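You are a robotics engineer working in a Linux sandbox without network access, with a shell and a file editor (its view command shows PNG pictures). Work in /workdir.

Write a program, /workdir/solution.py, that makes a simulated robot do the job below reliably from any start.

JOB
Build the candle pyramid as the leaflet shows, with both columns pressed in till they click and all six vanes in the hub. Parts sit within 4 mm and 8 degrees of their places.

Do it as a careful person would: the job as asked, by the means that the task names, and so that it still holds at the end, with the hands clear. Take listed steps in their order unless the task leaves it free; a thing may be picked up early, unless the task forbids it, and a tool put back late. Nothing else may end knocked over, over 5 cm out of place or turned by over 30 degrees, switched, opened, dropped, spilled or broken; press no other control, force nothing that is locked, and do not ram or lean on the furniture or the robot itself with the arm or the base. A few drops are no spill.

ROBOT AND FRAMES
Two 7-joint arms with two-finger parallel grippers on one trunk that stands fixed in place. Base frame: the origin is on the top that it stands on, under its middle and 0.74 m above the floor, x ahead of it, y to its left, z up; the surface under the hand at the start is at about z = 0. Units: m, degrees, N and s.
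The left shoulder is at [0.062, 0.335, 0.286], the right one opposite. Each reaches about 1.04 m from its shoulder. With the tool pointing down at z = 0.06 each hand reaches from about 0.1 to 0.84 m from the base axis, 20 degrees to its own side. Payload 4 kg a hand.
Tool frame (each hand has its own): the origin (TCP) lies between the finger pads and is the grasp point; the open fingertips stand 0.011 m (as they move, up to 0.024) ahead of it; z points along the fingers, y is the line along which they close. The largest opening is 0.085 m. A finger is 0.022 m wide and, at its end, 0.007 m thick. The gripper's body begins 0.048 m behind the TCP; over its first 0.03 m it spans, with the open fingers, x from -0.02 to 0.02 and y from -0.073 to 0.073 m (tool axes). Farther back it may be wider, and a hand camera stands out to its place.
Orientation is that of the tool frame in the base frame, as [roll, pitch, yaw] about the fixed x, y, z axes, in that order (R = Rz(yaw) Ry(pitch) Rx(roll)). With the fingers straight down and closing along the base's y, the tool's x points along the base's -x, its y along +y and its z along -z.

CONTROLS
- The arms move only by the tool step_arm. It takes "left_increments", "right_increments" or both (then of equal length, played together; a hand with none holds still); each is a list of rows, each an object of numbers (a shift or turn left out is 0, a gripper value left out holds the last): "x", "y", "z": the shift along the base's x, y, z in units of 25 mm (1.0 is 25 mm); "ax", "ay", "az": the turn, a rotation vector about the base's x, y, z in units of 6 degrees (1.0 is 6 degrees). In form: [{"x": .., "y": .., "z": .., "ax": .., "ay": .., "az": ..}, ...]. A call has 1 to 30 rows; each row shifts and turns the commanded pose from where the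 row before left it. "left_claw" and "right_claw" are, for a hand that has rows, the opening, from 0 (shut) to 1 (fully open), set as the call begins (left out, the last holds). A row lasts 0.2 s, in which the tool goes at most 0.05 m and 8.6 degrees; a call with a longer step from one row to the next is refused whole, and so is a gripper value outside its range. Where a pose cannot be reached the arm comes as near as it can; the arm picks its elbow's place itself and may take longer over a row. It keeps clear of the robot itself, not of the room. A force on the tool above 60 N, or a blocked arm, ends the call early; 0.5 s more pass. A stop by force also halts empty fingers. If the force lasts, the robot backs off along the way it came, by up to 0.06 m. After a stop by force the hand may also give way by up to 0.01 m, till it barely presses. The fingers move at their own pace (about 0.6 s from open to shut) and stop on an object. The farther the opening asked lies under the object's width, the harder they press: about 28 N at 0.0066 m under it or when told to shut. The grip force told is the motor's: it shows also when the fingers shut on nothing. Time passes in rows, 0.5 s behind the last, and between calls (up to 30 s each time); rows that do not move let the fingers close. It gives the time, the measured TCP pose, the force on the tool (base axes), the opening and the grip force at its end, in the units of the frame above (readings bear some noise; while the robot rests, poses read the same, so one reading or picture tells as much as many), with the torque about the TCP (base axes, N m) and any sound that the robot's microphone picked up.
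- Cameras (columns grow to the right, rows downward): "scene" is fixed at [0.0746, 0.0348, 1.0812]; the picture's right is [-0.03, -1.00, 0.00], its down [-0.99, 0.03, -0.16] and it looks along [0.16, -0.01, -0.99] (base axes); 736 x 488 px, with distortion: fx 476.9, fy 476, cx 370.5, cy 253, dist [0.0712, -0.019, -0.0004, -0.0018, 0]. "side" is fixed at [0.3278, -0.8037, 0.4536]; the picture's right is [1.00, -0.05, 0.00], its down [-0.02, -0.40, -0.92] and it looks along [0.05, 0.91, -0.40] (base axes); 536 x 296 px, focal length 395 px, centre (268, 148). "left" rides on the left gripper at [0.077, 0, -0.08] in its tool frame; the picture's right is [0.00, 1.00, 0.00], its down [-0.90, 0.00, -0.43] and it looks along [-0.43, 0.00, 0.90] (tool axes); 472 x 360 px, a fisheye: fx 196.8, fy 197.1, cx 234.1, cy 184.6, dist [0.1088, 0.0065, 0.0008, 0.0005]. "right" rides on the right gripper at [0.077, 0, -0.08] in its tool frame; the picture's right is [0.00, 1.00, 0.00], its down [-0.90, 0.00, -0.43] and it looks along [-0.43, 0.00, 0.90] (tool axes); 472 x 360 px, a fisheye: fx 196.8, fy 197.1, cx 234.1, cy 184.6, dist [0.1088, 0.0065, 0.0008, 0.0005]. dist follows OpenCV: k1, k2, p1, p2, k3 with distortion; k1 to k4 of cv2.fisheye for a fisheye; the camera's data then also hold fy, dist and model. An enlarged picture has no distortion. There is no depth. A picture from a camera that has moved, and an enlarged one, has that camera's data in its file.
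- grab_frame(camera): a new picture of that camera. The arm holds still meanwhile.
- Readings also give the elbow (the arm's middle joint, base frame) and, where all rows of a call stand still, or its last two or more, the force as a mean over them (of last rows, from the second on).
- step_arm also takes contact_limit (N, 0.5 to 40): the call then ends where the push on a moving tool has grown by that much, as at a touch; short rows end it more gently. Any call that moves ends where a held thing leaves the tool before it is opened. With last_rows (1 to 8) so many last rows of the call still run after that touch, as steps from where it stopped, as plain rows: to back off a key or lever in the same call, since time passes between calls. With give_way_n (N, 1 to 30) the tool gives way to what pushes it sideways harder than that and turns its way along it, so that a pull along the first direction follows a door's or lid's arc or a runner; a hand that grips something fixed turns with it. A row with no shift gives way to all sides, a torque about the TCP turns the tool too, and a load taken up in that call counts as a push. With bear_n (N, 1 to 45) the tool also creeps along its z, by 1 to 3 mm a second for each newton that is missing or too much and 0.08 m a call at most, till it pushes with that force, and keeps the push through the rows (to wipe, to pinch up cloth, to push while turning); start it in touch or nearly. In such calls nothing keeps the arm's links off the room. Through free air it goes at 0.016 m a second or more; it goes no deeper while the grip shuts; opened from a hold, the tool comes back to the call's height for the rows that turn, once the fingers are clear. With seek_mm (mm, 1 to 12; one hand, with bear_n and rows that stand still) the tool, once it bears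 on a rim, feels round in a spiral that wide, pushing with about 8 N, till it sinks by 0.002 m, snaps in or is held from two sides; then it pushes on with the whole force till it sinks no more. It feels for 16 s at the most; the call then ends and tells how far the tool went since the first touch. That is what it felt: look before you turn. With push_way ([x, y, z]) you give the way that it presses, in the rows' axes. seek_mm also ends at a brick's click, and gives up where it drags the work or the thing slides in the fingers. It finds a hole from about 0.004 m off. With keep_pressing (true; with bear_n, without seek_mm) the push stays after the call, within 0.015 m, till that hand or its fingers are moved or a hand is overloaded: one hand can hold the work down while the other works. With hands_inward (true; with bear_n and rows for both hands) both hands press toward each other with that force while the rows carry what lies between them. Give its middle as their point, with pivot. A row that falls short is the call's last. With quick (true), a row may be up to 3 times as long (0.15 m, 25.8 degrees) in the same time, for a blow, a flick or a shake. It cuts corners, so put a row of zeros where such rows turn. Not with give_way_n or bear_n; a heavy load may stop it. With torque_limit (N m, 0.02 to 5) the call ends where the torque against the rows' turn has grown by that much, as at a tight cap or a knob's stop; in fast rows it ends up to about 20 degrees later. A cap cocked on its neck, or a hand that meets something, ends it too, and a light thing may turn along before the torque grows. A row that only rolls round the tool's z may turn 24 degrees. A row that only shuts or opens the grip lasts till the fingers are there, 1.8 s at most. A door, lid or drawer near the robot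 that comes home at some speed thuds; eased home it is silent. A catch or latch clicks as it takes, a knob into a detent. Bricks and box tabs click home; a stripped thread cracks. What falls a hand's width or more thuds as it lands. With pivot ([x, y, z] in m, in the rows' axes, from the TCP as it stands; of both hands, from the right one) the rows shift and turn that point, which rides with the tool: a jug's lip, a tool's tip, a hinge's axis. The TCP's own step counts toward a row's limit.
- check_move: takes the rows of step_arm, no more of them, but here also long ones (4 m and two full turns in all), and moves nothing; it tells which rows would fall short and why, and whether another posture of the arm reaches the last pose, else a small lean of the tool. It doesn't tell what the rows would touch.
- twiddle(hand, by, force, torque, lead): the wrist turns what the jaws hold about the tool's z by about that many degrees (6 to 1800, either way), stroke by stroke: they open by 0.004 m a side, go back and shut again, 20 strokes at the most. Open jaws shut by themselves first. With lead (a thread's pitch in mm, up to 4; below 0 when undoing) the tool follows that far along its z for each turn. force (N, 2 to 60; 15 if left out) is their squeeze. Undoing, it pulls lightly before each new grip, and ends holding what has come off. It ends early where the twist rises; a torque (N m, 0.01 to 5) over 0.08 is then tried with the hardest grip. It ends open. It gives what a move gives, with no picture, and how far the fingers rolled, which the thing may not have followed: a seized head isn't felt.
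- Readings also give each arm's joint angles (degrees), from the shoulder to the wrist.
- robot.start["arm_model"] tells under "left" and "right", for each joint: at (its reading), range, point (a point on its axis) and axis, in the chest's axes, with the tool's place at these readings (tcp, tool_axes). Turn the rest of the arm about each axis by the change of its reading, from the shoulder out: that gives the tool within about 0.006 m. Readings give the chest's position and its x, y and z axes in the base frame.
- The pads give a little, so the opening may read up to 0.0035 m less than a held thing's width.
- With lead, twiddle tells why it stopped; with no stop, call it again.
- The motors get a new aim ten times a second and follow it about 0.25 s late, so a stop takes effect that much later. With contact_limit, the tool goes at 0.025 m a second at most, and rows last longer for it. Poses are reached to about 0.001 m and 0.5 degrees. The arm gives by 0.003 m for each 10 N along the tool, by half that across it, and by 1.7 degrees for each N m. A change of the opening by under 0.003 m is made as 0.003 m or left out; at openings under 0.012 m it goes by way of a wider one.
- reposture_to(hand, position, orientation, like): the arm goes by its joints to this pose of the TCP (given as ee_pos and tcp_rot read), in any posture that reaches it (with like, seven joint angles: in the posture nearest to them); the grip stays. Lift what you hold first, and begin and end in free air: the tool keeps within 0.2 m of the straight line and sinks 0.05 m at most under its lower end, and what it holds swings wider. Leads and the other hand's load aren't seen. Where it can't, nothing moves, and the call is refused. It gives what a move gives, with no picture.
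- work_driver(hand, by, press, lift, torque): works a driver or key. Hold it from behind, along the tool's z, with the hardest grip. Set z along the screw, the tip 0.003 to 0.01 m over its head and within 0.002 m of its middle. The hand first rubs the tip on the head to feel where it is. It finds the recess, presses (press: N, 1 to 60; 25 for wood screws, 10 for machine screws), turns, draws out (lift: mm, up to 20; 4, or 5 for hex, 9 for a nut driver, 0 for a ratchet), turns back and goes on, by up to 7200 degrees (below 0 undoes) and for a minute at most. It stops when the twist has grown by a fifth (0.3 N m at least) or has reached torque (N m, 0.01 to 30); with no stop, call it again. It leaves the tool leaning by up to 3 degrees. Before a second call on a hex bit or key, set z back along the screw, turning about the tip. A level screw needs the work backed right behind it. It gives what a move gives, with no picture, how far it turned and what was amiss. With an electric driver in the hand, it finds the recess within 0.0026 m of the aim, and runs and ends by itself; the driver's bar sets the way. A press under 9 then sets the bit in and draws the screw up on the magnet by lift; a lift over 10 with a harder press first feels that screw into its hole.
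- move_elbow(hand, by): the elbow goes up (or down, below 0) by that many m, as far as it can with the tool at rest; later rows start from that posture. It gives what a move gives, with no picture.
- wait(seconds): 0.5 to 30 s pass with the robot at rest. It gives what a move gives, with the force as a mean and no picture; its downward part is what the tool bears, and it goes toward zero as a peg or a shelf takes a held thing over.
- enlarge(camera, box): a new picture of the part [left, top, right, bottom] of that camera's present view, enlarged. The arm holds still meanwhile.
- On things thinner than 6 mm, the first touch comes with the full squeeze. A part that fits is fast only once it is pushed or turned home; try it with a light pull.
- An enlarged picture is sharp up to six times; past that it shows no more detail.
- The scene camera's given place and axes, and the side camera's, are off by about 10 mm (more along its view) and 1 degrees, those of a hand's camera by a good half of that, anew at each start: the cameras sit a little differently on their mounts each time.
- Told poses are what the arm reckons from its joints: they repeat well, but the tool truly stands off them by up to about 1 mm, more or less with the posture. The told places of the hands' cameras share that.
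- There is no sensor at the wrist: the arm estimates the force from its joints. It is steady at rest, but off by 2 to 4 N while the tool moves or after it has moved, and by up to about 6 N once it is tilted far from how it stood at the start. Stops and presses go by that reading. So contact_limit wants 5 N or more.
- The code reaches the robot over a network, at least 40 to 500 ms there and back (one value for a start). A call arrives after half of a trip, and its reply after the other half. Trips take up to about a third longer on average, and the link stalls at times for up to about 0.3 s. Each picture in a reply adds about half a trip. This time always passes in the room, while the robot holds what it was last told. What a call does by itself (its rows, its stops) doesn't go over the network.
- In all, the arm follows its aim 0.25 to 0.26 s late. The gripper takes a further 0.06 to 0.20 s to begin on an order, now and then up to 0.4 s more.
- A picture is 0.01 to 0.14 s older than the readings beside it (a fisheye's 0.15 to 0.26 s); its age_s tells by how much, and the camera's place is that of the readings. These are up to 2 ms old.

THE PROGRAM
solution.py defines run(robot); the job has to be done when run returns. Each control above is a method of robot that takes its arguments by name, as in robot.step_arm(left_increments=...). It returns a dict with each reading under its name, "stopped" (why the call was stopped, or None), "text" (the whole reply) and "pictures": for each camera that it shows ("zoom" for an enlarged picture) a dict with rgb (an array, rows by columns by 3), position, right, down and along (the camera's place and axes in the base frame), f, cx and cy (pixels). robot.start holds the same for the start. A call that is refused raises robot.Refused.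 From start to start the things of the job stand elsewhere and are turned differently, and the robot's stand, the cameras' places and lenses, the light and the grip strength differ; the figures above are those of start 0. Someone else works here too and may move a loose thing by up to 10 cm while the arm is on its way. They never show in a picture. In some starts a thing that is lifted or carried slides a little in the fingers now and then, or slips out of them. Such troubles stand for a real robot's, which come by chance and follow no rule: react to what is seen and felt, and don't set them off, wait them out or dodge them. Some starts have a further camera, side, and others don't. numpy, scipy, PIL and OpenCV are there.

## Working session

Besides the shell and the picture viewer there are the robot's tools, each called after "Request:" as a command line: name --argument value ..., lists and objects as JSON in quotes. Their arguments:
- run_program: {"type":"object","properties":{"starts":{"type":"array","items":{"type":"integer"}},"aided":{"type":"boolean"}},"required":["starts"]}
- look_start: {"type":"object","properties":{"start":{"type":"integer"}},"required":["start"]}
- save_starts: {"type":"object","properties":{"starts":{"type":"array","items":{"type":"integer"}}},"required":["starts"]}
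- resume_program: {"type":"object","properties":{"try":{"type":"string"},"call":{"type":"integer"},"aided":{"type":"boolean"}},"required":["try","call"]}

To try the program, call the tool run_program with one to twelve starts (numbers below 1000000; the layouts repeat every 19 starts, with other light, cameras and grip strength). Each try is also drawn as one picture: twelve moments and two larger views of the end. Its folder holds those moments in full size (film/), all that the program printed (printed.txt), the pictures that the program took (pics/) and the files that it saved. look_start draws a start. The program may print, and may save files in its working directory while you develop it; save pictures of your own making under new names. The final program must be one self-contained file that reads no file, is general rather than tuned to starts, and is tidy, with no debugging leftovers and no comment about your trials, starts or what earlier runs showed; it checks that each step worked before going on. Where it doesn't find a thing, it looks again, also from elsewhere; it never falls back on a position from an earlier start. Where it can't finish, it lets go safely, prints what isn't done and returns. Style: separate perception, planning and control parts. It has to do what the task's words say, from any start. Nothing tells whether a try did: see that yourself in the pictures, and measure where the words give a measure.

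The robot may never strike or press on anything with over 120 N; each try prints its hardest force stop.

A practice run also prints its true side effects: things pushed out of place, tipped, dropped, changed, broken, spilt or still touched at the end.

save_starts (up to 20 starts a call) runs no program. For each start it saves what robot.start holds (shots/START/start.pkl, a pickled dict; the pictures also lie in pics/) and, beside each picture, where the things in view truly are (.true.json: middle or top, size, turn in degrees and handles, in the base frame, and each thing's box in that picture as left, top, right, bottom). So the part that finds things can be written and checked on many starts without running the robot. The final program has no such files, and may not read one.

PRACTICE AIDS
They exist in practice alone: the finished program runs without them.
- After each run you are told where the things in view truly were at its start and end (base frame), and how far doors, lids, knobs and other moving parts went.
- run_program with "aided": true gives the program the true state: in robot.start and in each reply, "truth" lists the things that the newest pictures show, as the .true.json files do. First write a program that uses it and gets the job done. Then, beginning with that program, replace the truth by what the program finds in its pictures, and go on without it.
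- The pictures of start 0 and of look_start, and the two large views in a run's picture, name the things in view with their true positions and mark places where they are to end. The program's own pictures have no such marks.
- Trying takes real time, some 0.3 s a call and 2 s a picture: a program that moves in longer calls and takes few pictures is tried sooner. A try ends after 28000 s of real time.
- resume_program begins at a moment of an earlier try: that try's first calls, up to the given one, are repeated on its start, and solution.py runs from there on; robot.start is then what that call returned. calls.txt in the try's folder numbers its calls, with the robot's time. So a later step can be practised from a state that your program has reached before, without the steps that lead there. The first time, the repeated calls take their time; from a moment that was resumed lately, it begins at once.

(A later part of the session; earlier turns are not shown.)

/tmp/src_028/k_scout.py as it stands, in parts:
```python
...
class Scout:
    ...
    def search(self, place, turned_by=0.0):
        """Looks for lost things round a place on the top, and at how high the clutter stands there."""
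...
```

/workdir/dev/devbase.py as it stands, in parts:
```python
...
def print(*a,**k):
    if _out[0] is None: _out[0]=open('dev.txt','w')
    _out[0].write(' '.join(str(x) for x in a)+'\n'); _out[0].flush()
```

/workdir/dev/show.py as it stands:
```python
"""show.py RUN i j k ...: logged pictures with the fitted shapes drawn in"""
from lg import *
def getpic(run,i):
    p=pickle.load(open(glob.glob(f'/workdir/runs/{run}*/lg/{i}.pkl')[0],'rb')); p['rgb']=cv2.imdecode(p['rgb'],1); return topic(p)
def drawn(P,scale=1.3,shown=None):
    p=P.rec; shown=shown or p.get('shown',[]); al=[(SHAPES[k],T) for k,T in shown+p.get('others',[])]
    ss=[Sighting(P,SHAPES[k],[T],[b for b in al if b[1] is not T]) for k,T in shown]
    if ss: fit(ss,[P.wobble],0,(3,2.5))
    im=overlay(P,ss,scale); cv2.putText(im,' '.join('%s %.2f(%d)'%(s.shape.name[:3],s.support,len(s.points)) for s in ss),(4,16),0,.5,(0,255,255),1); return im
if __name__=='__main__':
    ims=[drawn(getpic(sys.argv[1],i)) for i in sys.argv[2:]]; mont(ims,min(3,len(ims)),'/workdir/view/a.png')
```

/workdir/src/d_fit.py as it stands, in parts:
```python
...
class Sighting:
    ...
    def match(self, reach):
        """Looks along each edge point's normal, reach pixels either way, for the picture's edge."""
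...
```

Request:
run_program --starts '[67,68,70,71,72,75]'

```text
start 67: the program ran to its end; ended at 2114 s after 1005 calls; force stops 0; side effects: none; picture: runs/029_start67/film.png
truly, at the start (base frame, m): round pyramid base middle [0.337, 0.031, 0.015], turned -93.0 degrees; red column knob middle [0.26, -0.369, 0.009], turned -127.0 degrees; red column knob middle [0.081, -0.214, 0.009], turned -161.0 degrees; white turntable middle [0.591, -0.203, 0.095], turned -131.0 degrees; small toadstool middle [0.306, -0.357, 0.018], turned 5.0 degrees; small fir tree middle [0.156, -0.272, 0.027], turned -56.0 degrees; small fir tree middle [0.225, -0.193, 0.027], turned -177.0 degrees; red candle middle [0.369, -0.246, 0.034], turned -87.0 degrees; red candle middle [0.372, -0.301, 0.034], turned -87.0 degrees; red candle middle [0.429, -0.243, 0.034], turned -87.0 degrees; red candle middle [0.432, -0.298, 0.034], turned -87.0 degrees; cross bar middle [0.481, 0.036, 0.005], turned 80.0 degrees; red vane hub middle [0.106, -0.043, 0.011], turned 81.0 degrees; wooden vane middle [0.183, -0.079, 0.006], turned -98.0 degrees; wooden vane middle [0.475, 0.341, 0.006], turned -168.0 degrees; wooden vane middle [0.37, 0.329, 0.011], turned -100.0 degrees
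truly, at the end (base frame, m): round pyramid base middle [0.338, 0.033, 0.015], turned -93.0 degrees; red column knob middle [0.342, 0.097, 0.16], turned 137.0 degrees; red column knob middle [0.334, -0.031, 0.16], turned -162.0 degrees; white turntable middle [0.337, 0.033, 0.099], turned -153.0 degrees; small toadstool middle [0.362, 0.032, 0.044], turned -16.0 degrees; small fir tree middle [0.324, 0.012, 0.052], turned 109.0 degrees; small fir tree middle [0.326, 0.055, 0.053], turned -95.0 degrees; red candle middle [0.389, -0.014, 0.046], turned -57.0 degrees; red candle middle [0.282, -0.008, 0.046], turned 137.0 degrees; red candle middle [0.394, 0.076, 0.046], turned -3.0 degrees; red candle middle [0.287, 0.082, 0.046], turned -30.0 degrees; cross bar middle [0.338, 0.033, 0.146], turned 87.0 degrees; red vane hub middle [0.337, 0.033, 0.189], turned 32.0 degrees; wooden vane middle [0.339, -0.027, 0.2], turned -88.0 degrees; wooden vane middle [0.286, 0.001, 0.2], turned -148.0 degrees; wooden vane middle [0.336, 0.093, 0.2], turned 92.0 degrees

start 68: the program ran to its end; ended at 2596 s after 1222 calls; force stops 0; side effects: none; picture: runs/029_start68/film.png
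truly, at the start (base frame, m): round pyramid base middle [0.244, 0.044, 0.015], turned 91.0 degrees; red column knob middle [0.468, -0.257, 0.009], turned -12.0 degrees; red column knob middle [0.076, -0.07, 0.009], turned 69.0 degrees; white turntable middle [0.56, -0.218, 0.095], turned 151.0 degrees; small toadstool middle [0.41, 0.068, 0.009], turned -158.0 degrees; small fir tree middle [0.458, 0.107, 0.027], turned 154.0 degrees; small fir tree middle [0.148, -0.12, 0.027], turned 3.0 degrees; red candle middle [0.342, -0.205, 0.034], turned -90.0 degrees; red candle middle [0.342, -0.26, 0.034], turned -90.0 degrees; red candle middle [0.402, -0.205, 0.034], turned -90.0 degrees; red candle middle [0.402, -0.26, 0.034], turned -90.0 degrees; cross bar middle [0.385, 0.068, 0.005], turned -92.0 degrees; red vane hub middle [0.044, -0.181, 0.011], turned -38.0 degrees; wooden vane middle [0.352, 0.208, 0.007], turned -28.0 degrees; wooden vane middle [0.046, 0.214, 0.007], turned -70.0 degrees; wooden vane middle [0.304, 0.357, 0.021], turned 86.0 degrees
truly, at the end (base frame, m): round pyramid base middle [0.244, 0.042, 0.015], turned 92.0 degrees; red column knob middle [0.243, 0.106, 0.16], turned -64.0 degrees; red column knob middle [0.247, -0.022, 0.16], turned 25.0 degrees; white turntable middle [0.244, 0.042, 0.099], turned 93.0 degrees; small toadstool middle [0.269, 0.043, 0.044], turned 14.0 degrees; small fir tree middle [0.231, 0.063, 0.053], turned 55.0 degrees; small fir tree middle [0.233, 0.02, 0.052], turned 164.0 degrees; red candle middle [0.3, -0.001, 0.046], turned -58.0 degrees; red candle middle [0.189, 0.086, 0.046], turned -61.0 degrees; red candle middle [0.192, -0.004, 0.046], turned -177.0 degrees; red candle middle [0.297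, 0.089, 0.046], turned -136.0 degrees; cross bar middle [0.244, 0.042, 0.146], turned -88.0 degrees; red vane hub middle [0.244, 0.042, 0.189], turned 48.0 degrees; wooden vane middle [0.225, 0.099, 0.2], turned 108.0 degrees; wooden vane middle [0.284, 0.087, 0.2], turned 48.0 degrees; wooden vane middle [0.263, -0.015, 0.2], turned -72.0 degrees

start 70: the program ran to its end; ended at 1683 s after 893 calls; force stops 0; side effects: none; picture: runs/029_start70/film.png
truly, at the start (base frame, m): round pyramid base middle [0.342, 0.007, 0.015], turned -87.0 degrees; red column knob middle [0.157, -0.24, 0.009], turned -37.0 degrees; red column knob middle [0.286, -0.375, 0.009], turned 116.0 degrees; white turntable middle [0.546, -0.224, 0.095], turned 6.0 degrees; small toadstool middle [0.515, -0.067, 0.018], turned 81.0 degrees; small fir tree middle [0.341, -0.376, 0.027], turned 118.0 degrees; small fir tree middle [0.422, -0.066, 0.008], turned 174.0 degrees; red candle middle [0.383, -0.245, 0.034], turned -90.0 degrees; red candle middle [0.383, -0.3, 0.034], turned -90.0 degrees; red candle middle [0.443, -0.245, 0.034], turned -90.0 degrees; red candle middle [0.443, -0.3, 0.034], turned -90.0 degrees; cross bar middle [0.466, 0.026, 0.005], turned 89.0 degrees; red vane hub middle [0.195, 0.034, 0.011], turned 12.0 degrees; wooden vane middle [0.21, 0.362, 0.007], turned 79.0 degrees; wooden vane middle [0.094, 0.145, 0.007], turned -143.0 degrees; wooden vane middle [0.342, 0.302, 0.021], turned 90.0 degrees
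truly, at the end (base frame, m): round pyramid base middle [0.343, 0.007, 0.015], turned -88.0 degrees; red column knob middle [0.345, -0.057, 0.16], turned -24.0 degrees; red column knob middle [0.34, 0.071, 0.16], turned 67.0 degrees; white turntable middle [0.343, 0.007, 0.099], turned 152.0 degrees; small toadstool middle [0.356, -0.014, 0.044], turned -176.0 degrees; small fir tree middle [0.355, 0.029, 0.053], turned 120.0 degrees; small fir tree middle [0.318, 0.006, 0.053], turned 160.0 degrees; red candle middle [0.398, -0.036, 0.046], turned -154.0 degrees; red candle middle [0.291, -0.04, 0.046], turned 106.0 degrees; red candle middle [0.395, 0.054, 0.046], turned -7.0 degrees; red candle middle [0.287, 0.05, 0.046], turned -71.0 degrees; cross bar middle [0.343, 0.007, 0.146], turned 92.0 degrees; red vane hub middle [0.343, 0.006, 0.189], turned 77.0 degrees; wooden vane middle [0.329, -0.052, 0.2], turned -103.0 degrees; wooden vane middle [0.387, -0.035, 0.2], turned -43.0 degrees; wooden vane middle [0.4, 0.024, 0.2], turned 17.0 degrees

start 71: the program ran to its end; ended at 1767 s after 858 calls; force stops 0; side effects: none; picture: runs/029_start71/film.png
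truly, at the start (base frame, m): round pyramid base middle [0.332, -0.095, 0.015], turned -90.0 degrees; red column knob middle [0.178, -0.377, 0.009], turned 104.0 degrees; red column knob middle [0.471, -0.168, 0.009], turned -41.0 degrees; white turntable middle [0.469, -0.249, 0.099], turned -85.0 degrees; small toadstool middle [0.21, -0.424, 0.018], turned -103.0 degrees; small fir tree middle [0.391, -0.466, 0.027], turned 164.0 degrees; small fir tree middle [0.27, -0.264, 0.027], turned 7.0 degrees; red candle middle [0.416, -0.352, 0.034], turned -85.0 degrees; red candle middle [0.42, -0.407, 0.034], turned -85.0 degrees; red candle middle [0.475, -0.347, 0.034], turned -85.0 degrees; red candle middle [0.48, -0.402, 0.034], turned -85.0 degrees; cross bar middle [0.462, -0.041, 0.005], turned 92.0 degrees; red vane hub middle [0.078, -0.141, 0.011], turned 38.0 degrees; wooden vane middle [0.272, 0.203, 0.021], turned 90.0 degrees; wooden vane middle [0.186, 0.143, 0.006], turned -98.0 degrees; wooden vane middle [0.342, 0.203, 0.021], turned 90.0 degrees
truly, at the end (base frame, m): round pyramid base middle [0.331, -0.095, 0.015], turned -89.0 degrees; red column knob middle [0.33, -0.03, 0.16], turned 95.0 degrees; red column knob middle [0.332, -0.158, 0.16], turned -37.0 degrees; white turntable middle [0.331, -0.095, 0.099], turned 92.0 degrees; small toadstool middle [0.319, -0.117, 0.043], turned -180.0 degrees; small fir tree middle [0.355, -0.094, 0.053], turned 88.0 degrees; small fir tree middle [0.317, -0.074, 0.053], turned 127.0 degrees; red candle middle [0.384, -0.049, 0.046], turned -23.0 degrees; red candle middle [0.277, -0.05, 0.046], turned 98.0 degrees; red candle middle [0.385, -0.139, 0.046], turned -40.0 degrees; red candle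 middle [0.278, -0.14, 0.046], turned -8.0 degrees; cross bar middle [0.33, -0.095, 0.146], turned 91.0 degrees; red vane hub middle [0.331, -0.095, 0.189], turned 85.0 degrees; wooden vane middle [0.385, -0.069, 0.2], turned 25.0 degrees; wooden vane middle [0.38, -0.129, 0.2], turned -35.0 degrees; wooden vane middle [0.276, -0.12, 0.2], turned -155.0 degrees

start 72: the program ran to its end; ended at 1801 s after 939 calls; force stops 0; side effects: none; picture: runs/029_start72/film.png
truly, at the start (base frame, m): round pyramid base middle [0.332, 0.105, 0.015], turned -90.0 degrees; red column knob middle [0.125, -0.217, 0.009], turned 93.0 degrees; red column knob middle [0.11, -0.029, 0.009], turned 105.0 degrees; white turntable middle [0.581, -0.089, 0.095], turned -32.0 degrees; small toadstool middle [0.447, 0.153, 0.009], turned -48.0 degrees; small fir tree middle [0.203, 0.122, 0.027], turned 122.0 degrees; small fir tree middle [0.162, 0.011, 0.027], turned -60.0 degrees; red candle middle [0.384, -0.152, 0.034], turned -85.0 degrees; red candle middle [0.388, -0.207, 0.034], turned -85.0 degrees; red candle middle [0.443, -0.147, 0.034], turned -85.0 degrees; red candle middle [0.448, -0.202, 0.034], turned -85.0 degrees; cross bar middle [0.479, 0.108, 0.005], turned -87.0 degrees; red vane hub middle [0.181, -0.123, 0.011], turned -159.0 degrees; wooden vane middle [0.288, 0.448, 0.007], turned 136.0 degrees; wooden vane middle [0.506, 0.295, 0.007], turned -81.0 degrees; wooden vane middle [0.196, 0.222, 0.006], turned -114.0 degrees
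truly, at the end (base frame, m): round pyramid base middle [0.332, 0.104, 0.015], turned -91.0 degrees; red column knob middle [0.333, 0.168, 0.16], turned 83.0 degrees; red column knob middle [0.33, 0.041, 0.16], turned 60.0 degrees; white turntable middle [0.332, 0.104, 0.099], turned -89.0 degrees; small toadstool middle [0.307, 0.104, 0.044], turned 168.0 degrees; small fir tree middle [0.345, 0.083, 0.052], turned 135.0 degrees; small fir tree middle [0.344, 0.126, 0.053], turned 13.0 degrees; red candle middle [0.385, 0.058, 0.046], turned -152.0 degrees; red candle middle [0.279, 0.151, 0.046], turned -72.0 degrees; red candle middle [0.277, 0.061, 0.046], turned 173.0 degrees; red candle middle [0.386, 0.148, 0.046], turned -148.0 degrees; cross bar middle [0.332, 0.105, 0.146], turned -91.0 degrees; red vane hub middle [0.332, 0.104, 0.189], turned -121.0 degrees; wooden vane middle [0.272, 0.105, 0.2], turned 179.0 degrees; wooden vane middle [0.363, 0.156, 0.2], turned 59.0 degrees; wooden vane middle [0.301, 0.052, 0.2], turned -121.0 degrees

start 75: the program ran to its end; ended at 1903 s after 936 calls; force stops 0; side effects: none; picture: runs/029_start75/film.png
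truly, at the start (base frame, m): round pyramid base middle [0.326, -0.002, 0.015], turned -97.0 degrees; red column knob middle [0.181, -0.322, 0.009], turned -169.0 degrees; red column knob middle [0.155, -0.192, 0.009], turned 99.0 degrees; white turntable middle [0.541, -0.202, 0.095], turned 117.0 degrees; small toadstool middle [0.386, -0.365, 0.018], turned 110.0 degrees; small fir tree middle [0.528, -0.085, 0.008], turned 142.0 degrees; small fir tree middle [0.502, -0.322, 0.027], turned -141.0 degrees; red candle middle [0.392, -0.255, 0.034], turned -90.0 degrees; red candle middle [0.392, -0.31, 0.034], turned -90.0 degrees; red candle middle [0.452, -0.255, 0.034], turned -90.0 degrees; red candle middle [0.452, -0.31, 0.034], turned -90.0 degrees; cross bar middle [0.495, 0.034, 0.005], turned -78.0 degrees; red vane hub middle [0.17, 0.049, 0.011], turned 74.0 degrees; wooden vane middle [0.339, 0.158, 0.006], turned 133.0 degrees; wooden vane middle [0.351, 0.37, 0.007], turned 81.0 degrees; wooden vane middle [0.083, 0.191, 0.007], turned -154.0 degrees
truly, at the end (base frame, m): round pyramid base middle [0.333, -0.003, 0.015], turned -101.0 degrees; red column knob middle [0.345, 0.06, 0.16], turned 180.0 degrees; red column knob middle [0.32, -0.066, 0.16], turned 0.0 degrees; white turntable middle [0.333, -0.003, 0.099], turned 19.0 degrees; small toadstool middle [0.341, -0.026, 0.044], turned -39.0 degrees; small fir tree middle [0.309, 0.002, 0.053], turned 149.0 degrees; small fir tree middle [0.349, 0.016, 0.053], turned -71.0 degrees; red candle middle [0.377, -0.057, 0.046], turned -160.0 degrees; red candle middle [0.271, -0.036, 0.046], turned 95.0 degrees; red candle middle [0.394, 0.031, 0.046], turned -30.0 degrees; red candle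 middle [0.289, 0.052, 0.046], turned -74.0 degrees; cross bar middle [0.333, -0.003, 0.146], turned -101.0 degrees; red vane hub middle [0.333, -0.003, 0.189], turned 143.0 degrees; wooden vane middle [0.285, 0.034, 0.2], turned 143.0 degrees; wooden vane middle [0.34, 0.057, 0.2], turned 83.0 degrees; wooden vane middle [0.325, -0.063, 0.2], turned -97.0 degrees
```

```bash
cd /workdir/dev; for s in 67 68 70 71 72 75; do echo "== $s"; grep -E "Setback|built|Not fitted|Traceback|END" ../runs/029_start$s/dev.txt; grep -c -E "clicked True" ../runs/029_start$s/dev.txt; done; cat fin.py; python3 fin.py 029
```

```text
== 67
Setback: the column isn't in the fingers.
Setback: the vane isn't where it was.
Setback: the left hand didn't arrive: stopped in row 20 (left hand): the held thing left the tool; the commanded pose is now the measured one.
Setback: the vane isn't where it was.
Setback: the left hand didn't arrive: stopped in row 4 (left hand): the held thing left the tool; the commanded pose is now the measured one.
The pyramid is built.
END real 2706 cpu 246 calls 1005
2
== 68
Setback: the toadstool can't be brought to its place as it is held.
Setback: the fingers missed the toadstool.
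Setback: the toadstool isn't in the fingers.
Setback: no tree or toadstool could be taken.
Setback: no tree or toadstool could be taken.
Setback: no tree or toadstool could be taken.
Setback: no tree or toadstool could be taken.
Setback: the fingers missed the toadstool.
Setback: the fingers missed the toadstool.
Setback: the toadstool isn't in the fingers.
Setback: the fingers missed the toadstool.
Setback: the vane has turned in the fingers.
Setback: the vane can't be brought to its place as it is held.
The pyramid is built.
END real 3219 cpu 368 calls 1222
2
== 70
Setback: the fingers missed the tree.
Setback: the hub isn't where it was.
The pyramid is built.
END real 2215 cpu 173 calls 893
2
== 71
The pyramid is built.
END real 2501 cpu 204 calls 858
2
== 72
Setback: the knob wasn't seen in its seat.
Setback: the vane can't be brought to its place as it is held.
The pyramid is built.
END real 2416 cpu 168 calls 939
2
== 75
Setback: the right hand didn't arrive: stopped in row 7 (right hand): the held thing left the tool; the commanded pose is now the measured one.
Setback: the left hand didn't arrive: stopped in row 11 (left hand): the held thing left the tool; the commanded pose is now the measured one.
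Setback: the hub isn't where it was.
The pyramid is built.
END real 2731 cpu 152 calls 936
2
"""fin.py RUNNO: the last two inspection pictures of each start, and the worst offsets"""
import pickle,glob,sys,cv2,numpy as np,re,os
ims=[]
for d in sorted(glob.glob(f'/workdir/runs/{sys.argv[1]}_*')):
    fs=sorted(glob.glob(d+'/pics/*zoom*.png'),key=lambda f:int(re.match(r'\d+',os.path.basename(f))[0]))
    for f in (fs[-3],fs[-1]):
        im=cv2.resize(cv2.imread(f),(330,330)); cv2.putText(im,d.split('start')[1],(4,18),0,.6,(0,0,255),2); ims.append(im)
    if os.path.exists(d+'/dev.txt'):
        t=open(d+'/dev.txt').read().split('INSPECT')[-1]; R=np.array([[float(x) for x in m.split()] for m in re.findall(r'^    \w+ \[(.*?)\]',t,re.M)]); print(d[-10:],len(R),'worst mm %.1f deg %.1f'%(np.linalg.norm(R[:,:3],axis=1).max(),np.linalg.norm(R[:,3:],axis=1).max()))
while len(ims)%4: ims.append(ims[0]*0)
cv2.imwrite('/workdir/view/a.png',np.vstack([np.hstack(ims[k:k+4]) for k in range(0,len(ims),4)]))
29_start67 20 worst mm 1.3 deg 4.5
29_start68 20 worst mm 1.2 deg 3.2
29_start70 20 worst mm 1.7 deg 3.0
29_start71 20 worst mm 1.0 deg 3.1
29_start72 20 worst mm 1.3 deg 3.0
29_start75 20 worst mm 1.1 deg 3.8
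```

View /workdir/view/a.png

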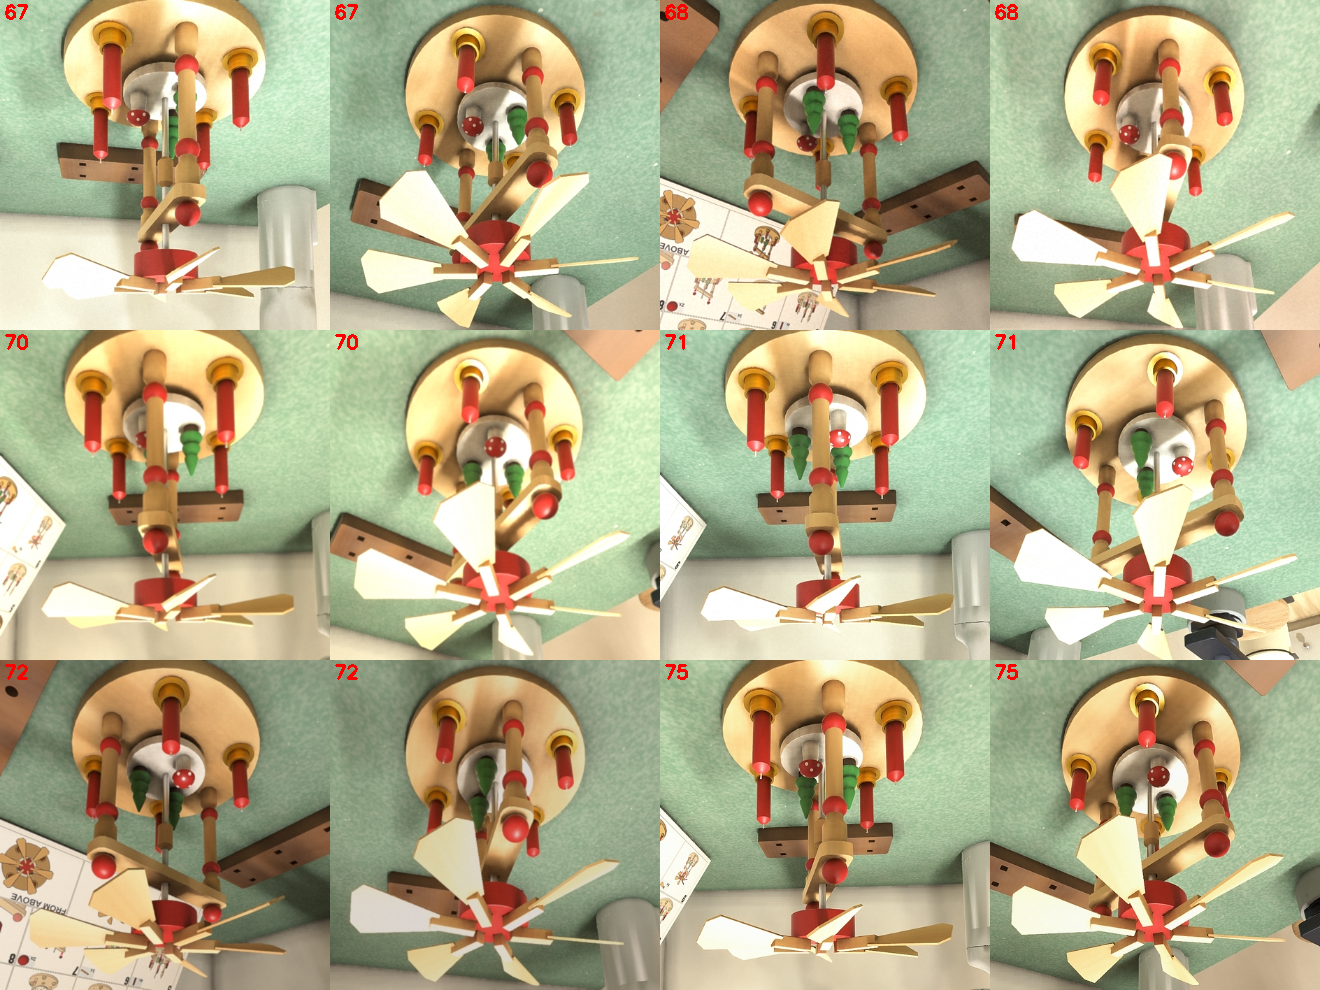

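```bash
cd /workdir/dev; awk '/PLAN.*toadstool/{f=1} /PLAN.*candle/{f=0} f' ../runs/029_start68/dev.txt | grep -v -E "^    |press" | cut -c1-170 | head -120
```

```text
PLAN t424 c231 toadstool [410.1  68.1   9.1] lean 81 right Seat cost 52/299 tilt 22 side -100 cpu 45
 confirm 0.53 [-0.4  0.4 -0. ] 0.7 pic 70
 picked t447 c241 opening 19.5
 meas r sup 0.77 0.00 0.00 part [ 0.8  1.5 -1.8  2.9 -1.4 -0.5] guide [0. 0. 0. 0. 0. 0.] off [ 1.5 -1.9 69. ] 3.2 pic 71
 LOSE toadstool held [ 540.1 -160.2   10.1]
Setback: the toadstool can't be brought to its place as it is held.
SURVEY t483 c255 lost [] ba85 ho96 ra88 tu89 hu90 ba98 co81 co80 va93 va90 va90 va89 va89 va83 ca96 ca95 ca94 ca93 tr65 tr61 to89 kn96 kn84 cpu 47

PLAN t483 c255 turntable [245.5  44.4  98.2] lean 1 left NoneType cost 0/13 tilt 1 side -14 cpu 50
 confirm 0.63 [0. 0. 0.] 0.0 pic 75

PLAN t511 c265 toadstool [ 540.4 -159.5    9. ] lean 81 right Seat cost 44/159 tilt 26 side -0 cpu 52
 confirm 0.74 [-0.  0. -0.] 1.2 pic 76
  >> call 272 step_arm t=526 stopped in row 1 (right hand): the held thing left the tool; the commanded pose is now the measured one ['stopped in row 1 (right hand): the 
 LOSE toadstool loose [ 539.7 -159.1    9.2]
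Setback: the fingers missed the toadstool.
SURVEY t545 c280 lost [] ba85 ho96 ra88 tu63 hu90 ba98 co81 co80 va93 va90 va90 va89 va89 va83 ca96 ca95 ca94 ca93 tr65 tr61 to88 kn96 kn84 cpu 53

PLAN t545 c280 toadstool [ 638.5 -259.5    9.1] lean 80 right Seat cost 36/158 tilt 35 side -16 cpu 56
 confirm 0.77 [-0.5 -0.4 -0. ] 1.1 pic 80
  >> call 292 step_arm t=572 stopped in row 3 (right hand): the held thing left the tool; the commanded pose is now the measured one ['stopped in row 3 (right hand): the 
 LOSE toadstool held [ 638.5 -259.9   18.5]
Setback: the toadstool isn't in the fingers.
 park left True t589 c299
 park left True t591 c300
SURVEY t608 c305 lost [] ba85 ho96 ra88 tu63 hu90 ba98 co81 co80 va93 va90 va90 va89 va89 va83 ca96 ca95 ca94 ca93 tr65 tr61 to87 kn96 kn84 cpu 58
SURVEY t660 c337 lost [] ba85 ho96 ra88 tu63 hu90 ba98 co81 co80 va93 va90 va90 va89 va89 va83 ca96 ca95 ca94 ca93 tr65 tr61 to87 kn96 kn84 cpu 76
Setback: no tree or toadstool could be taken.
 park right True t670 c338
 park left True t706 c353
INSPECT t709 c355 pics 107 .. 110 cpu 80

PLAN t709 c355 toadstool [ 671.4 -278.8    9. ] lean 81 left Spot cost 0/407 tilt 35 side 165 cpu 99
 park right True t735 c356
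 confirm 0.65 [-0.8  1.4 -0.2] 0.5 pic 111
 LOSE toadstool loose [ 659.1 -321.8    8.3]
Setback: no tree or toadstool could be taken.
 park left True t773 c369
SURVEY t799 c380 lost [] ba85 ho96 ra88 tu63 hu90 ba98 co81 co80 va93 va90 va90 va89 va89 va83 ca96 ca95 ca94 ca93 tr65 tr61 to76 kn96 kn84 cpu 102
SURVEY t850 c411 lost [] ba85 ho96 ra88 tu63 hu90 ba98 co81 co80 va93 va90 va90 va89 va89 va83 ca96 ca95 ca94 ca93 tr65 tr61 to76 kn96 kn84 cpu 121
Setback: no tree or toadstool could be taken.
 park right True t860 c412
 park left True t898 c428
INSPECT t901 c430 pics 139 .. 142 cpu 125

PLAN t901 c430 toadstool [ 671.1 -297.8    9.1] lean 80 right Spot cost 0/416 tilt 35 side 165 cpu 144
 confirm 0.60 [-1.2 -1.8 -0.2] 2.0 pic 143
 LOSE toadstool loose [ 659.1 -343.1   10.4]
Setback: no tree or toadstool could be taken.
 park left True t948 c441
 park left True t950 c442
SURVEY t953 c444 lost [] ba85 ho96 ra88 tu63 hu90 ba98 co81 co80 va93 va90 va90 va89 va89 va83 ca96 ca95 ca94 ca93 tr65 tr61 to94 kn96 kn84 cpu 145

PLAN t953 c444 toadstool [ 662.3 -327.1    9. ] lean 81 left Spot cost 105/307 tilt 46 side -6 cpu 152
 confirm 0.66 [ 1.5  2.5 -0. ] 1.1 pic 146
 confirm 0.62 [ 0.1  0.1 -0. ] 0.6 pic 147
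 picked t979 c454 opening 34.8
 meas l sup 0.67 0.00 0.00 part [-0.2 -0.3 -0.   0.3  0.1  0.8] guide [0. 0. 0. 0. 0. 0.] off [ 0.2 -0.  69.3] 0.2 pic 148
 LOSE toadstool held [ 160.  -120.4   14. ]
SURVEY t1015 c469 lost [] ba85 ho96 ra88 tu63 hu90 ba98 co81 co80 va93 va90 va90 va89 va89 va83 ca96 ca95 ca94 ca93 tr65 tr61 to77 kn96 kn84 cpu 154

PLAN t1015 c469 toadstool [171.2 -99.    9. ] lean 81 left Seat cost 44/235 tilt 29 side -27 cpu 156
 confirm 0.68 [ 0.2 -0.3 -0. ] 1.8 pic 152
 LOSE toadstool loose [ 170.1 -101.4   14.2]
Setback: the fingers missed the toadstool.
SURVEY t1070 c490 lost [] ba85 ho96 ra88 tu63 hu90 ba98 co81 co80 va93 va90 va90 va89 va89 va83 ca96 ca95 ca94 ca93 tr65 tr61 to70 kn96 kn84 cpu 165

PLAN t1070 c490 toadstool [ 180.3 -102.1    9.1] lean 80 left Seat cost 44/262 tilt 28 side -39 cpu 167
  >> REFUSED call 492 reposture_to {'hand': '', 'position': [0.14, -0.095, 0.115], 'orientation': [-163.846, -23.681, -39.233], 'like': [99.164, 33.409, 0.0, 109.351, 39.
  >> REFUSED call 494 reposture_to {'hand': '', 'position': [0.14, -0.095, 0.387], 'orientation': [-163.846, -23.681, -39.233], 'like': [99.164, 15.055, 0.0, 80.992, 28.2
  >> REFUSED call 496 reposture_to {'hand': '', 'position': [0.14, -0.095, 0.442], 'orientation': [-163.846, -23.681, -39.233], 'like': [99.164, 14.916, 0.0, 71.087, 28.4
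 park right True t1090 c497
  >> REFUSED call 499 reposture_to {'hand': '', 'position': [0.14, -0.095, 0.115], 'orientation': [-163.846, -23.681, -39.233], 'like': [99.164, 33.409, 0.0, 109.351, 39.
  >> REFUSED call 501 reposture_to {'hand': '', 'position': [0.14, -0.095, 0.501], 'orientation': [-163.846, -23.681, -39.233], 'like': [85.148, 17.246, -22.53, 58.028, 3
 park left True t1100 c504
 confirm 0.70 [-0.1 -0.1 -0. ] 1.9 pic 156
  >> call 513 step_arm t=1118 stopped in row 1 (left hand): the held thing left the tool; the commanded pose is now the measured one ['stopped in row 1 (left hand): the h
 LOSE toadstool loose [ 180.1 -102.6    9.5]
Setback: the fingers missed the toadstool.
 park left True t1127 c516
SURVEY t1156 c526 lost [] ba85 ho96 ra88 tu63 hu90 ba98 co81 co80 va93 va90 va90 va89 va89 va83 ca96 ca95 ca94 ca93 tr65 tr61 to70 kn96 kn84 cpu 172

PLAN t1156 c526 toadstool [ 221.6 -121.9    9.1] lean 82 left Seat cost 40/193 tilt 27 side -43 cpu 175
 park right True t1165 c527
 confirm 0.70 [ 1.7  0.7 -0. ] 0.5 pic 160
  >> call 535 step_arm t=1179 stopped in row 3 (left hand): the held thing left the tool; the commanded pose is now the measured one ['stopped in row 3 (left hand): the h
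 LOSE toadstool held [ 223.4 -121.5   19.8]
Setback: the toadstool isn't in the fingers.
 park left True t1188 c538
SURVEY t1206 c545 lost [] ba85 ho96 ra88 tu63 hu90 ba98 co81 co80 va93 va90 va90 va89 va89 va83 ca96 ca95 ca94 ca93 tr65 tr61 to88 kn96 kn84 cpu 177

PLAN t1206 c545 toadstool [232.  -89.2   9. ] lean 81 left Spot cost 110/340 tilt 31 side -7 cpu 186
 park right True t1220 c546
 confirm 0.62 [ 1.2  0.5 -0. ] 1.3 pic 164
 LOSE toadstool loose [233.1 -89.2   9.6]
Setback: the fingers missed the toadstool.
 park left True t1243 c556
SURVEY t1266 c565 lost [] ba85 ho96 ra88 tu63 hu90 ba98 co81 co80 va93 va90 va90 va89 va89 va83 ca96 ca95 ca94 ca93 tr65 tr61 to89 kn96 kn84 cpu 190

PLAN t1266 c565 toadstool [224.4 -88.1   9.1] lean 82 right Spot cost 40/218 tilt 2 side -177 cpu 202
 confirm 0.61 [ 0.3  0.1 -0. ] 1.1 pic 168
 picked t1296 c574 opening 14.1
 meas r sup 0.71 0.00 0.00 part [ 0.8  0.2  1.   1.4 -1.  -0.1] guide [0. 0. 0. 0. 0. 0.] off [ 0.1 -0.4 67.7] 1.5 pic 169
 LOSE toadstool held [ 540.2 -160.1   13.4]
SURVEY t1334 c588 lost [] ba85 ho96 ra88 tu63 hu90 ba98 co81 co80 va93 va90 va90 va89 va89 va83 ca96 ca95 ca94 ca93 tr65 tr61 to85 kn96 kn84 cpu 204

PLAN t1334 c588 toadstool [ 543.3 -158.     9.2] lean 82 right Seat cost 32/197 tilt 37 side 47 cpu 208
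 confirm 0.77 [-0.2 -0.6 -0. ] 0.6 pic 173
 picked t1360 c600 opening 20.7
 meas r sup 0.93 0.98 0.89 part [-0.4 -0.1  0.6 -0.4 -2.3  0.1] guide [ 0.2 -0.2 -0.2 -0.  -0.1  0. ] off [ 0.1  0.2 77.6] 2.6 pic 174
 watch True t1382 c609 side 59 (own -15) elev 26 dist 0.27 cpu 0.5
 meas rl sup 0.83 0.83 0.77 part [ 1.  -0.2 -0.7 -0.2  0.9  0.2] guide [-0.  -0.1 -0.1  0.   0.3 -0.1] off [-1.   0.1 18.6] 1.3 pic 175
 meas rl sup 0.81 0.82 0.80 part [-0.1  0.2  0.2  0.   0.2  0.1] guide [ 0.1  0.  -0.   0.   0.1  0.1] off [ 0.  -0.6 10. ] 0.5 pic 177
 entered t1390 c617 off [-0.1 -0.2  4. ]
 inserted t1396 c621 clicked False off [ 0.2 -0.4  0.4] F [ 2.3  1.  -1.8]
 meas rl sup 0.86 0.92 0.81 part [ 0.4 -0.2  0.1 -0.2  1.1  1.1] guide [-0.4  0.  -0.1 -0.1  0.   0.6] off [ 0.3 -0.1  0.6] 1.0 pic 179
```

```bash
cd /workdir/runs; cat > /tmp/st.py <<'EOF'
import glob,re,collections
rows=[]
for f in sorted(glob.glob('/workdir/runs/02*/dev.txt')):
    for blk in open(f).read().split('\nPLAN ')[1:]:
        m=re.match(r't\d+ c\d+ (\w+) \[.*?\] lean (\d+) (\w+) (\w+) cost (\d+)/(\d+) tilt (\d+)',blk)
        if not m or m[4]=='NoneType': continue
        o=re.search(r'picked .* opening ([\d.]+)',blk); s=re.search(r'Setback: (.*)',blk)
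        rows.append((m[1],int(m[2])>20,m[4],int(m[5]),int(m[7]),o and float(o[1]),s and s[1][:48],f.split('/')[3]))
for r in sorted(rows,key=lambda r:r[:5]):
    if r[0] in('toadstool','tree') and (r[1] or r[3]>10 or r[6]): print(*r)
print()
c=collections.Counter((r[0],r[1],r[2],r[3],bool(r[6] and re.search('missed|in the fingers|held thing|didn.t arrive',r[6]))) for r in rows)
for k in sorted({k[:4] for k in c}):
    if k[0] not in('toadstool','tree'): print(k,'ok',c[k+(False,)],'lost',c[k+(True,)])
EOF
python3 /tmp/st.py; grep -n -A8 '"toadstool"' ../src/c_kit.py | head -30
```

```text
toadstool False Seat 0 25 None the toadstool isn't where it was. 023_start50
toadstool False Seat 16 25 20.7 None 023_start54
toadstool True Seat 28 45 20.5 None 028_start63
toadstool True Seat 32 16 20.5 None 023_start53
toadstool True Seat 32 16 20.5 None 029_start72
toadstool True Seat 32 37 20.7 None 029_start68
toadstool True Seat 36 35 None the toadstool isn't in the fingers. 029_start68
toadstool True Seat 40 27 None the toadstool isn't in the fingers. 029_start68
toadstool True Seat 44 26 None the fingers missed the toadstool. 029_start68
toadstool True Seat 44 28 None the fingers missed the toadstool. 029_start68
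toadstool True Seat 44 29 None the fingers missed the toadstool. 029_start68
toadstool True Seat 52 17 20.5 the toadstool can't be brought to its place as i 028_start63
toadstool True Seat 52 18 20.4 the toadstool can't be brought to its place as i 027_start44
toadstool True Seat 52 18 20.4 None 027_start44
toadstool True Seat 52 21 19.8 None 023_start50
toadstool True Seat 52 22 19.5 the toadstool can't be brought to its place as i 029_start68
toadstool True Spot 0 8 None the toadstool isn't where it was. 023_start53
toadstool True Spot 0 35 None no tree or toadstool could be taken. 029_start68
toadstool True Spot 0 35 None no tree or toadstool could be taken. 029_start68
toadstool True Spot 40 2 14.1 None 029_start68
toadstool True Spot 105 46 34.8 None 029_start68
toadstool True Spot 110 31 None the fingers missed the toadstool. 029_start68
tree False Seat 0 25 None the tree isn't where it was. 023_start50
tree False Seat 0 25 20.8 the left hand didn't arrive: stopped in row 11 ( 027_start42
tree True Seat 25 56 20.6 None 023_start56
tree True Seat 33 52 20.6 reposture_to was refused: it found no way there; 023_start56
tree True Seat 33 55 20.4 None 029_start75
tree True Seat 33 56 20.8 None 028_start63
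tree True Seat 41 12 20.7 None 023_start54
tree True Seat 41 12 20.9 None 028_start73
tree True Seat 41 47 20.4 None 029_start70
tree True Seat 41 48 19.7 None 027_start42
tree True Spot 0 35 None no tree or toadstool could be taken. 027_start44
tree True Spot 0 35 None no tree or toadstool could be taken. 027_start44
tree True Spot 13 11 20.6 None 023_start56
tree True Spot 13 19 20.4 None 029_start70
tree True Spot 29 17 20.8 None 029_start75
tree True Spot 29 31 20.3 the left hand didn't arrive: stopped in row 18 ( 023_start56
tree True Spot 29 33 20.4 None 029_start75
tree True Spot 45 28 20.3 None 023_start56
tree True Spot 58 16 20.8 None 028_start63
tree True Spot 64 18 None the fingers missed the tree. 029_start70
tree True Spot 100 15 None the fingers missed the tree. 027_start44

('bar', False, 'BarSeat', 0) ok 21 lost 1
('bar', False, 'BarSeat', 30) ok 2 lost 0
('bar', False, 'Spot', 0) ok 1 lost 0
('bar', False, 'Spot', 49) ok 1 lost 1
('candle', False, 'Seat', 0) ok 83 lost 0
('candle', False, 'Seat', 12) ok 5 lost 0
('candle', False, 'Seat', 24) ok 1 lost 0
('candle', False, 'Seat', 36) ok 3 lost 0
('column', False, 'Seat', 0) ok 48 lost 1
('hub', False, 'Seat', 0) ok 17 lost 0
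('hub', False, 'Seat', 12) ok 9 lost 1
('hub', False, 'Seat', 24) ok 2 lost 0
('knob', False, 'Seat', 0) ok 7 lost 0
('knob', False, 'Seat', 8) ok 1 lost 0
('knob', False, 'Seat', 18) ok 3 lost 0
('knob', False, 'Seat', 32) ok 36 lost 1
('knob', False, 'Seat', 44) ok 4 lost 0
('knob', True, 'Spot', 8) ok 1 lost 0
('knob', True, 'Spot', 24) ok 1 lost 0
('knob', True, 'Spot', 28) ok 1 lost 0
('turntable', False, 'Seat', 0) ok 24 lost 1
('turntable', False, 'Seat', 16) ok 1 lost 0
('vane', False, 'Seat', 0) ok 2 lost 0
('vane', False, 'Seat', 6) ok 3 lost 0
('vane', False, 'Seat', 10) ok 8 lost 0
('vane', False, 'Seat', 18) ok 9 lost 0
('vane', False, 'Seat', 40) ok 1 lost 0
('vane', True, 'Seat', 6) ok 6 lost 0
('vane', True, 'Seat', 8) ok 2 lost 1
('vane', True, 'Seat', 10) ok 60 lost 5
('vane', True, 'Seat', 14) ok 2 lost 0
('vane', True, 'Seat', 18) ok 48 lost 2
('vane', True, 'Seat', 36) ok 1 lost 0
('vane', True, 'Seat', 38) ok 1 lost 0
('vane', True, 'Seat', 40) ok 3 lost 0
('vane', True, 'Seat', 48) ok 6 lost 0
('vane', True, 'Spot', 10) ok 16 lost 1
('vane', True, 'Spot', 20) ok 5 lost 0
('vane', True, 'Spot', 30) ok 5 lost 0
('vane', True, 'Spot', 36) ok 7 lost 2
('vane', True, 'Spot', 40) ok 6 lost 1
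('vane', True, 'Spot', 46) ok 3 lost 2
('vane', True, 'Spot', 50) ok 2 lost 0
('vane', True, 'Spot', 60) ok 3 lost 0
51:    return Shape("toadstool", [pin(6, 0, 8, "wood"), turned([(7.4, FIGURE_PEG), (5.8, 27)], "white"),
52-                               turned([(10.6, 27)] + rounded(10.6, 27.4, 0, 80, 7, 0.73), "red")])
53-
54-
55-def vane_shape():
56-    blade = [(x, side * width) for x, width in ((23.9, 6.95), (80.6, 20.1), (88.7, 12.1)) for side in (1, -1)]
57-    return Shape("vane", [block((-4.05, 30.5), (-3.97, 3.97), (0, 9.4), "wood"),
58-                          block((-3.9, 3.9), (-3.75, 3.75), (-VANE_PEG, 0), "wood"),
59-                          prism(blade, -1.6, 0, "wood", pose([0, 0, 5.5 * MM], turn(X, 30)))])
--
77:       "tree": 2, "toadstool": 1, "knob": 2}
78-HOLE_PERIODS = {"base": 180, "turntable": 120, "hub": 60}
79-OUTLINE_PERIODS = {"holder": 180, "rack": 180, "bar": 180, "vane": 360}
80-RESTS = {"base": [(0, 0)], "holder": [(0, 0)], "rack": [(0, 0)], "turntable": [(0, 0), (0, 31), (0, 103)],
81-         "hub": [(0, 0), (0, 180), (0, 90)], "bar": [(0, 0), (90, 0)], "column": [(0, 0), (0, 90)],
82-         "vane": [(-34, 9), (0, 0), (89, 0), (-89, 0), (150, 0)], "candle": [(0, 0), (0, 90)],
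83:         "tree": [(0, 0), (0, 99), (0, 72)], "toadstool": [(0, 0), (0, 81), (0, 180)], "knob": [(0, 0), (0, 180)]}
84-
85-
86-def resting(kind, roll, pitch, level=0.0):
87-    """The pose of a part that rests at some level, with its middle over the origin."""
88-    rot, shape = turn(Y, pitch) @ turn(X, roll), SHAPES[kind]
89-    return pose([*-(rot @ shape.middle)[:2], level - (shape.corners @ rot[2]).min()], rot)
90-
91-
```

```bash
cd /workdir/dev; cat sim.py | head -70; cat simall.sh; ls ../runs/029_start68/st | sort -n | tr '\n' ' '; cat d8.py | head -30
```

```text
"""offline kinematic stand-in: python3 sim.py RUN CALL  (perception is taken as perfect)"""
import os,sys; os.environ['OPENBLAS_NUM_THREADS']='1'
import pickle,glob,time,traceback
src=''.join(open(f).read() for f in sorted(glob.glob('/workdir/src/*.py')))
open('/tmp/simsrc.py','w').write(src); exec(compile(src,'/tmp/simsrc.py','exec'))
np.set_printoptions(precision=3,suppress=True,linewidth=220)
LOG=[None]*4; CALLS=[0]; TAG=['']
def dd(a,b): return (difference(a,b)*[1e3,1e3,1e3,57.3,57.3,57.3]).round(2)
WIDTH={}
class Fake:
    class Refused(Exception): pass
    def __init__(s,S):
        s.start=dict(S['readings']); s.start['pictures']={'scene':None}
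        s.r={k:v for k,v in s.start.items() if k not in('pictures','arm_model')}; s.r['text']=''; s.r['stopped']=None
        s.arm={h:Arm(s.start['arm_model'][h],np.array(s.start['chest position'])) for h in HANDS}
    def set(s,h,q,T):
        s.r[h+'_joint angles']=q; s.r[h+'_ee_pos']=T[:3,3]; s.r[h+'_tcp_rot']=Rotation.from_matrix(T[:3,:3]).as_euler('xyz',degrees=True)
    def step_arm(s,**a):
        CALLS[0]+=1; s.r['text']=''
        for h in HANDS:
            if h+'_increments' in a:
                T=pose(s.r[h+'_ee_pos'],Rotation.from_euler('xyz',s.r[h+'_tcp_rot'],degrees=True).as_matrix()); Ts=[]
                for r in a[h+'_increments']:
                    N=pose(T[:3,3]+.025*np.array([r.get(k,0) for k in 'xyz']),Rotation.from_rotvec([6*r.get(k,0) for k in('ax','ay','az')],degrees=True).as_matrix()@T[:3,:3]); Ts+=line(T,N); T=N; s.r['t']+=.2
                q=s.arm[h].follow(np.array(s.r[h+'_joint angles']),Ts)
                if q is None: print('  !! cannot follow',h,np.round(s.r[h+'_joint angles'])); s.r['t']+=.7; return dict(s.r,stopped='blocked')
                s.set(h,q[-1],T)
                if h+'_claw' in a: s.r[h+'_opening']=a[h+'_claw']*.085 or WIDTH[h]
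        s.r['t']+=.7; return dict(s.r)
    def reposture_to(s,hand,position,orientation,like):
        CALLS[0]+=1; s.r['t']+=1+np.abs(np.array(like)-s.r[hand+'_joint angles']).max()/20; s.set(hand,np.array(like),s.arm[hand].tool(np.array(like))); return dict(s.r)
Scout.confirm=lambda s,h,p:True
Scout.measure=lambda s,*a:(1.,1.,1.)
for n in('first_survey','survey','search','inspect'): setattr(Scout,n,lambda s,*a:None)
_sd=Fitter.leave
def lg(s):
    _sd(s); p=s.part; p.state=LOOSE
    if True:
        up=p.pose[2,:3]; best=None
        for rest in sum(RANKED_RESTS[p.kind],[]):
            for way in [rest,*SETTLING.get((p.kind,rest),())]:
                R=resting(p.kind,*way); a=angle_between(R[2,:3],up) if p.kind in SPINS else abs(lean(R)-lean(p.pose))
                if best is None or a<best[0]: best=a,rest,R
        if best[0]<5:
            R=best[2]; k=0 if p.kind in SPINS else 2
            site=pose(p.middle*[1,1,0],turn(Z,heading(p.pose[:3,k])-heading(R[:3,k])))
            p.pose=site@resting(p.kind,*best[1]); print(' settled to',best[1])
Fitter.leave=lg
def sink(s,stage,push,tw=()):
    h=s._height(stage); g=shifted(s.rig.aims[s.hand],-min(push,h)*stage.pose[:3,2]); s.rig.press(s.hand,g,*(swung(g,stage.pose,a) for a in tw)); s.rig.clicks+=push-h>.004; return s._height(stage)
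Fitter._sink=sink
_fi=Fitter.__init__
def fi(s,scout,plan): _fi(s,scout,plan); WIDTH[plan.hand]=plan.grasp.width
Fitter.__init__=fi
t=open('/workdir/dev/trace.py').read()
t=t[:t.index('def b_fit')]
t='\n'.join(l for l in t.split('\n') if not l.startswith(("wrapm(Scout,'confirm'","wrapm(Scout,'measure'","wrapm(Scout,'inspect'","wrapm(Rig,'press'","wrapm(Fitter,'_enter'","wrapm(Fitter,'insert'","wrapm(Fitter,'pick'","for n in('first_s")))
exec(t)
def make(run,call=None):
    fs=sorted(glob.glob(f'/workdir/runs/{run}*/st/*.pkl'),key=lambda f:int(os.path.basename(f)[:-4]))
    S=pickle.load(open(fs[0] if call is None else [f for f in fs if f.endswith(f'/{call}.pkl')][0],'rb'))
    globals()['find_walls']=lambda d:S['walls']
    job=Job(Rig(Fake(S)),S['walls']); restore(job,S); job.rig.aims={h:job.rig.tool(h) for h in HANDS}; return job
if __name__=='__main__':
    d='/workdir/runs/sim_'+sys.argv[1].replace('sim_','')+'/st'; os.makedirs(d,exist_ok=True)
    wrapm(Job,'advance',None,lambda s:pickle.dump(state(s),open(d+'/%d.pkl'%CALLS[0],'wb')))
    Job.PATIENCE=3; job=make(*sys.argv[1:]); job.build(); job.finish(); print('END t %.0f cpu %.0f'%(job.rig.readings['t'],time.process_time()))
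#!/bin/bash
# simall.sh RUN...: offline builds, two at a time
mkdir -p /tmp/so; cd /workdir/dev
printf '%s\n' "$@" | xargs -P2 -I{} sh -c 'mkdir -p /tmp/so/{}; python3 -u sim.py {} > /tmp/so/{}/dev.txt 2>&1'
43.pkl 76.pkl 111.pkl 142.pkl 173.pkl 219.pkl 249.pkl 255.pkl 274.pkl 280.pkl 294.pkl 305.pkl 337.pkl 355.pkl 368.pkl 380.pkl 411.pkl 430.pkl 438.pkl 444.pkl 460.pkl 469.pkl 480.pkl 490.pkl 515.pkl 526.pkl 537.pkl 545.pkl 555.pkl 565.pkl 580.pkl 588.pkl 625.pkl 657.pkl 694.pkl 728.pkl 762.pkl 774.pkl 817.pkl 857.pkl 895.pkl 927.pkl 957.pkl 986.pkl 1006.pkl 1015.pkl 1022.pkl 1055.pkl 1086.pkl 1127.pkl 1156.pkl 1170.pkl 1205.pkl 1220.pkl """d8.py RUN x y z [first]: crops of logged pictures that show a point"""
from show import *
run=sys.argv[1]; pt=np.array([float(v) for v in sys.argv[2:5]]); first=int(sys.argv[5]) if len(sys.argv)>5 else 0; R=float(sys.argv[6]) if len(sys.argv)>6 else .09
ims=[]
for i in range(first,first+200):
    try: P=getpic(run,i)
    except IndexError: break
    c=carry(through(P.chain),pt)
    if c[2]<=0: continue
    u=P.project(pt); r=int(R*P.focal/c[2]); im=P.rec['rgb']
    if 30<u[0]<im.shape[1]-30 and 30<u[1]<im.shape[0]-30:
        im=cv2.resize(cv2.getRectSubPix(im[...,::-1].copy(),(2*r,2*r),(float(u[0]),float(u[1]))),(360,360)); cv2.putText(im,str(i),(4,16),0,.5,(0,255,255),1); ims.append(im)
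    if len(ims)==4: break
cv2.imwrite('/workdir/view/a.png',np.hstack(ims))
```

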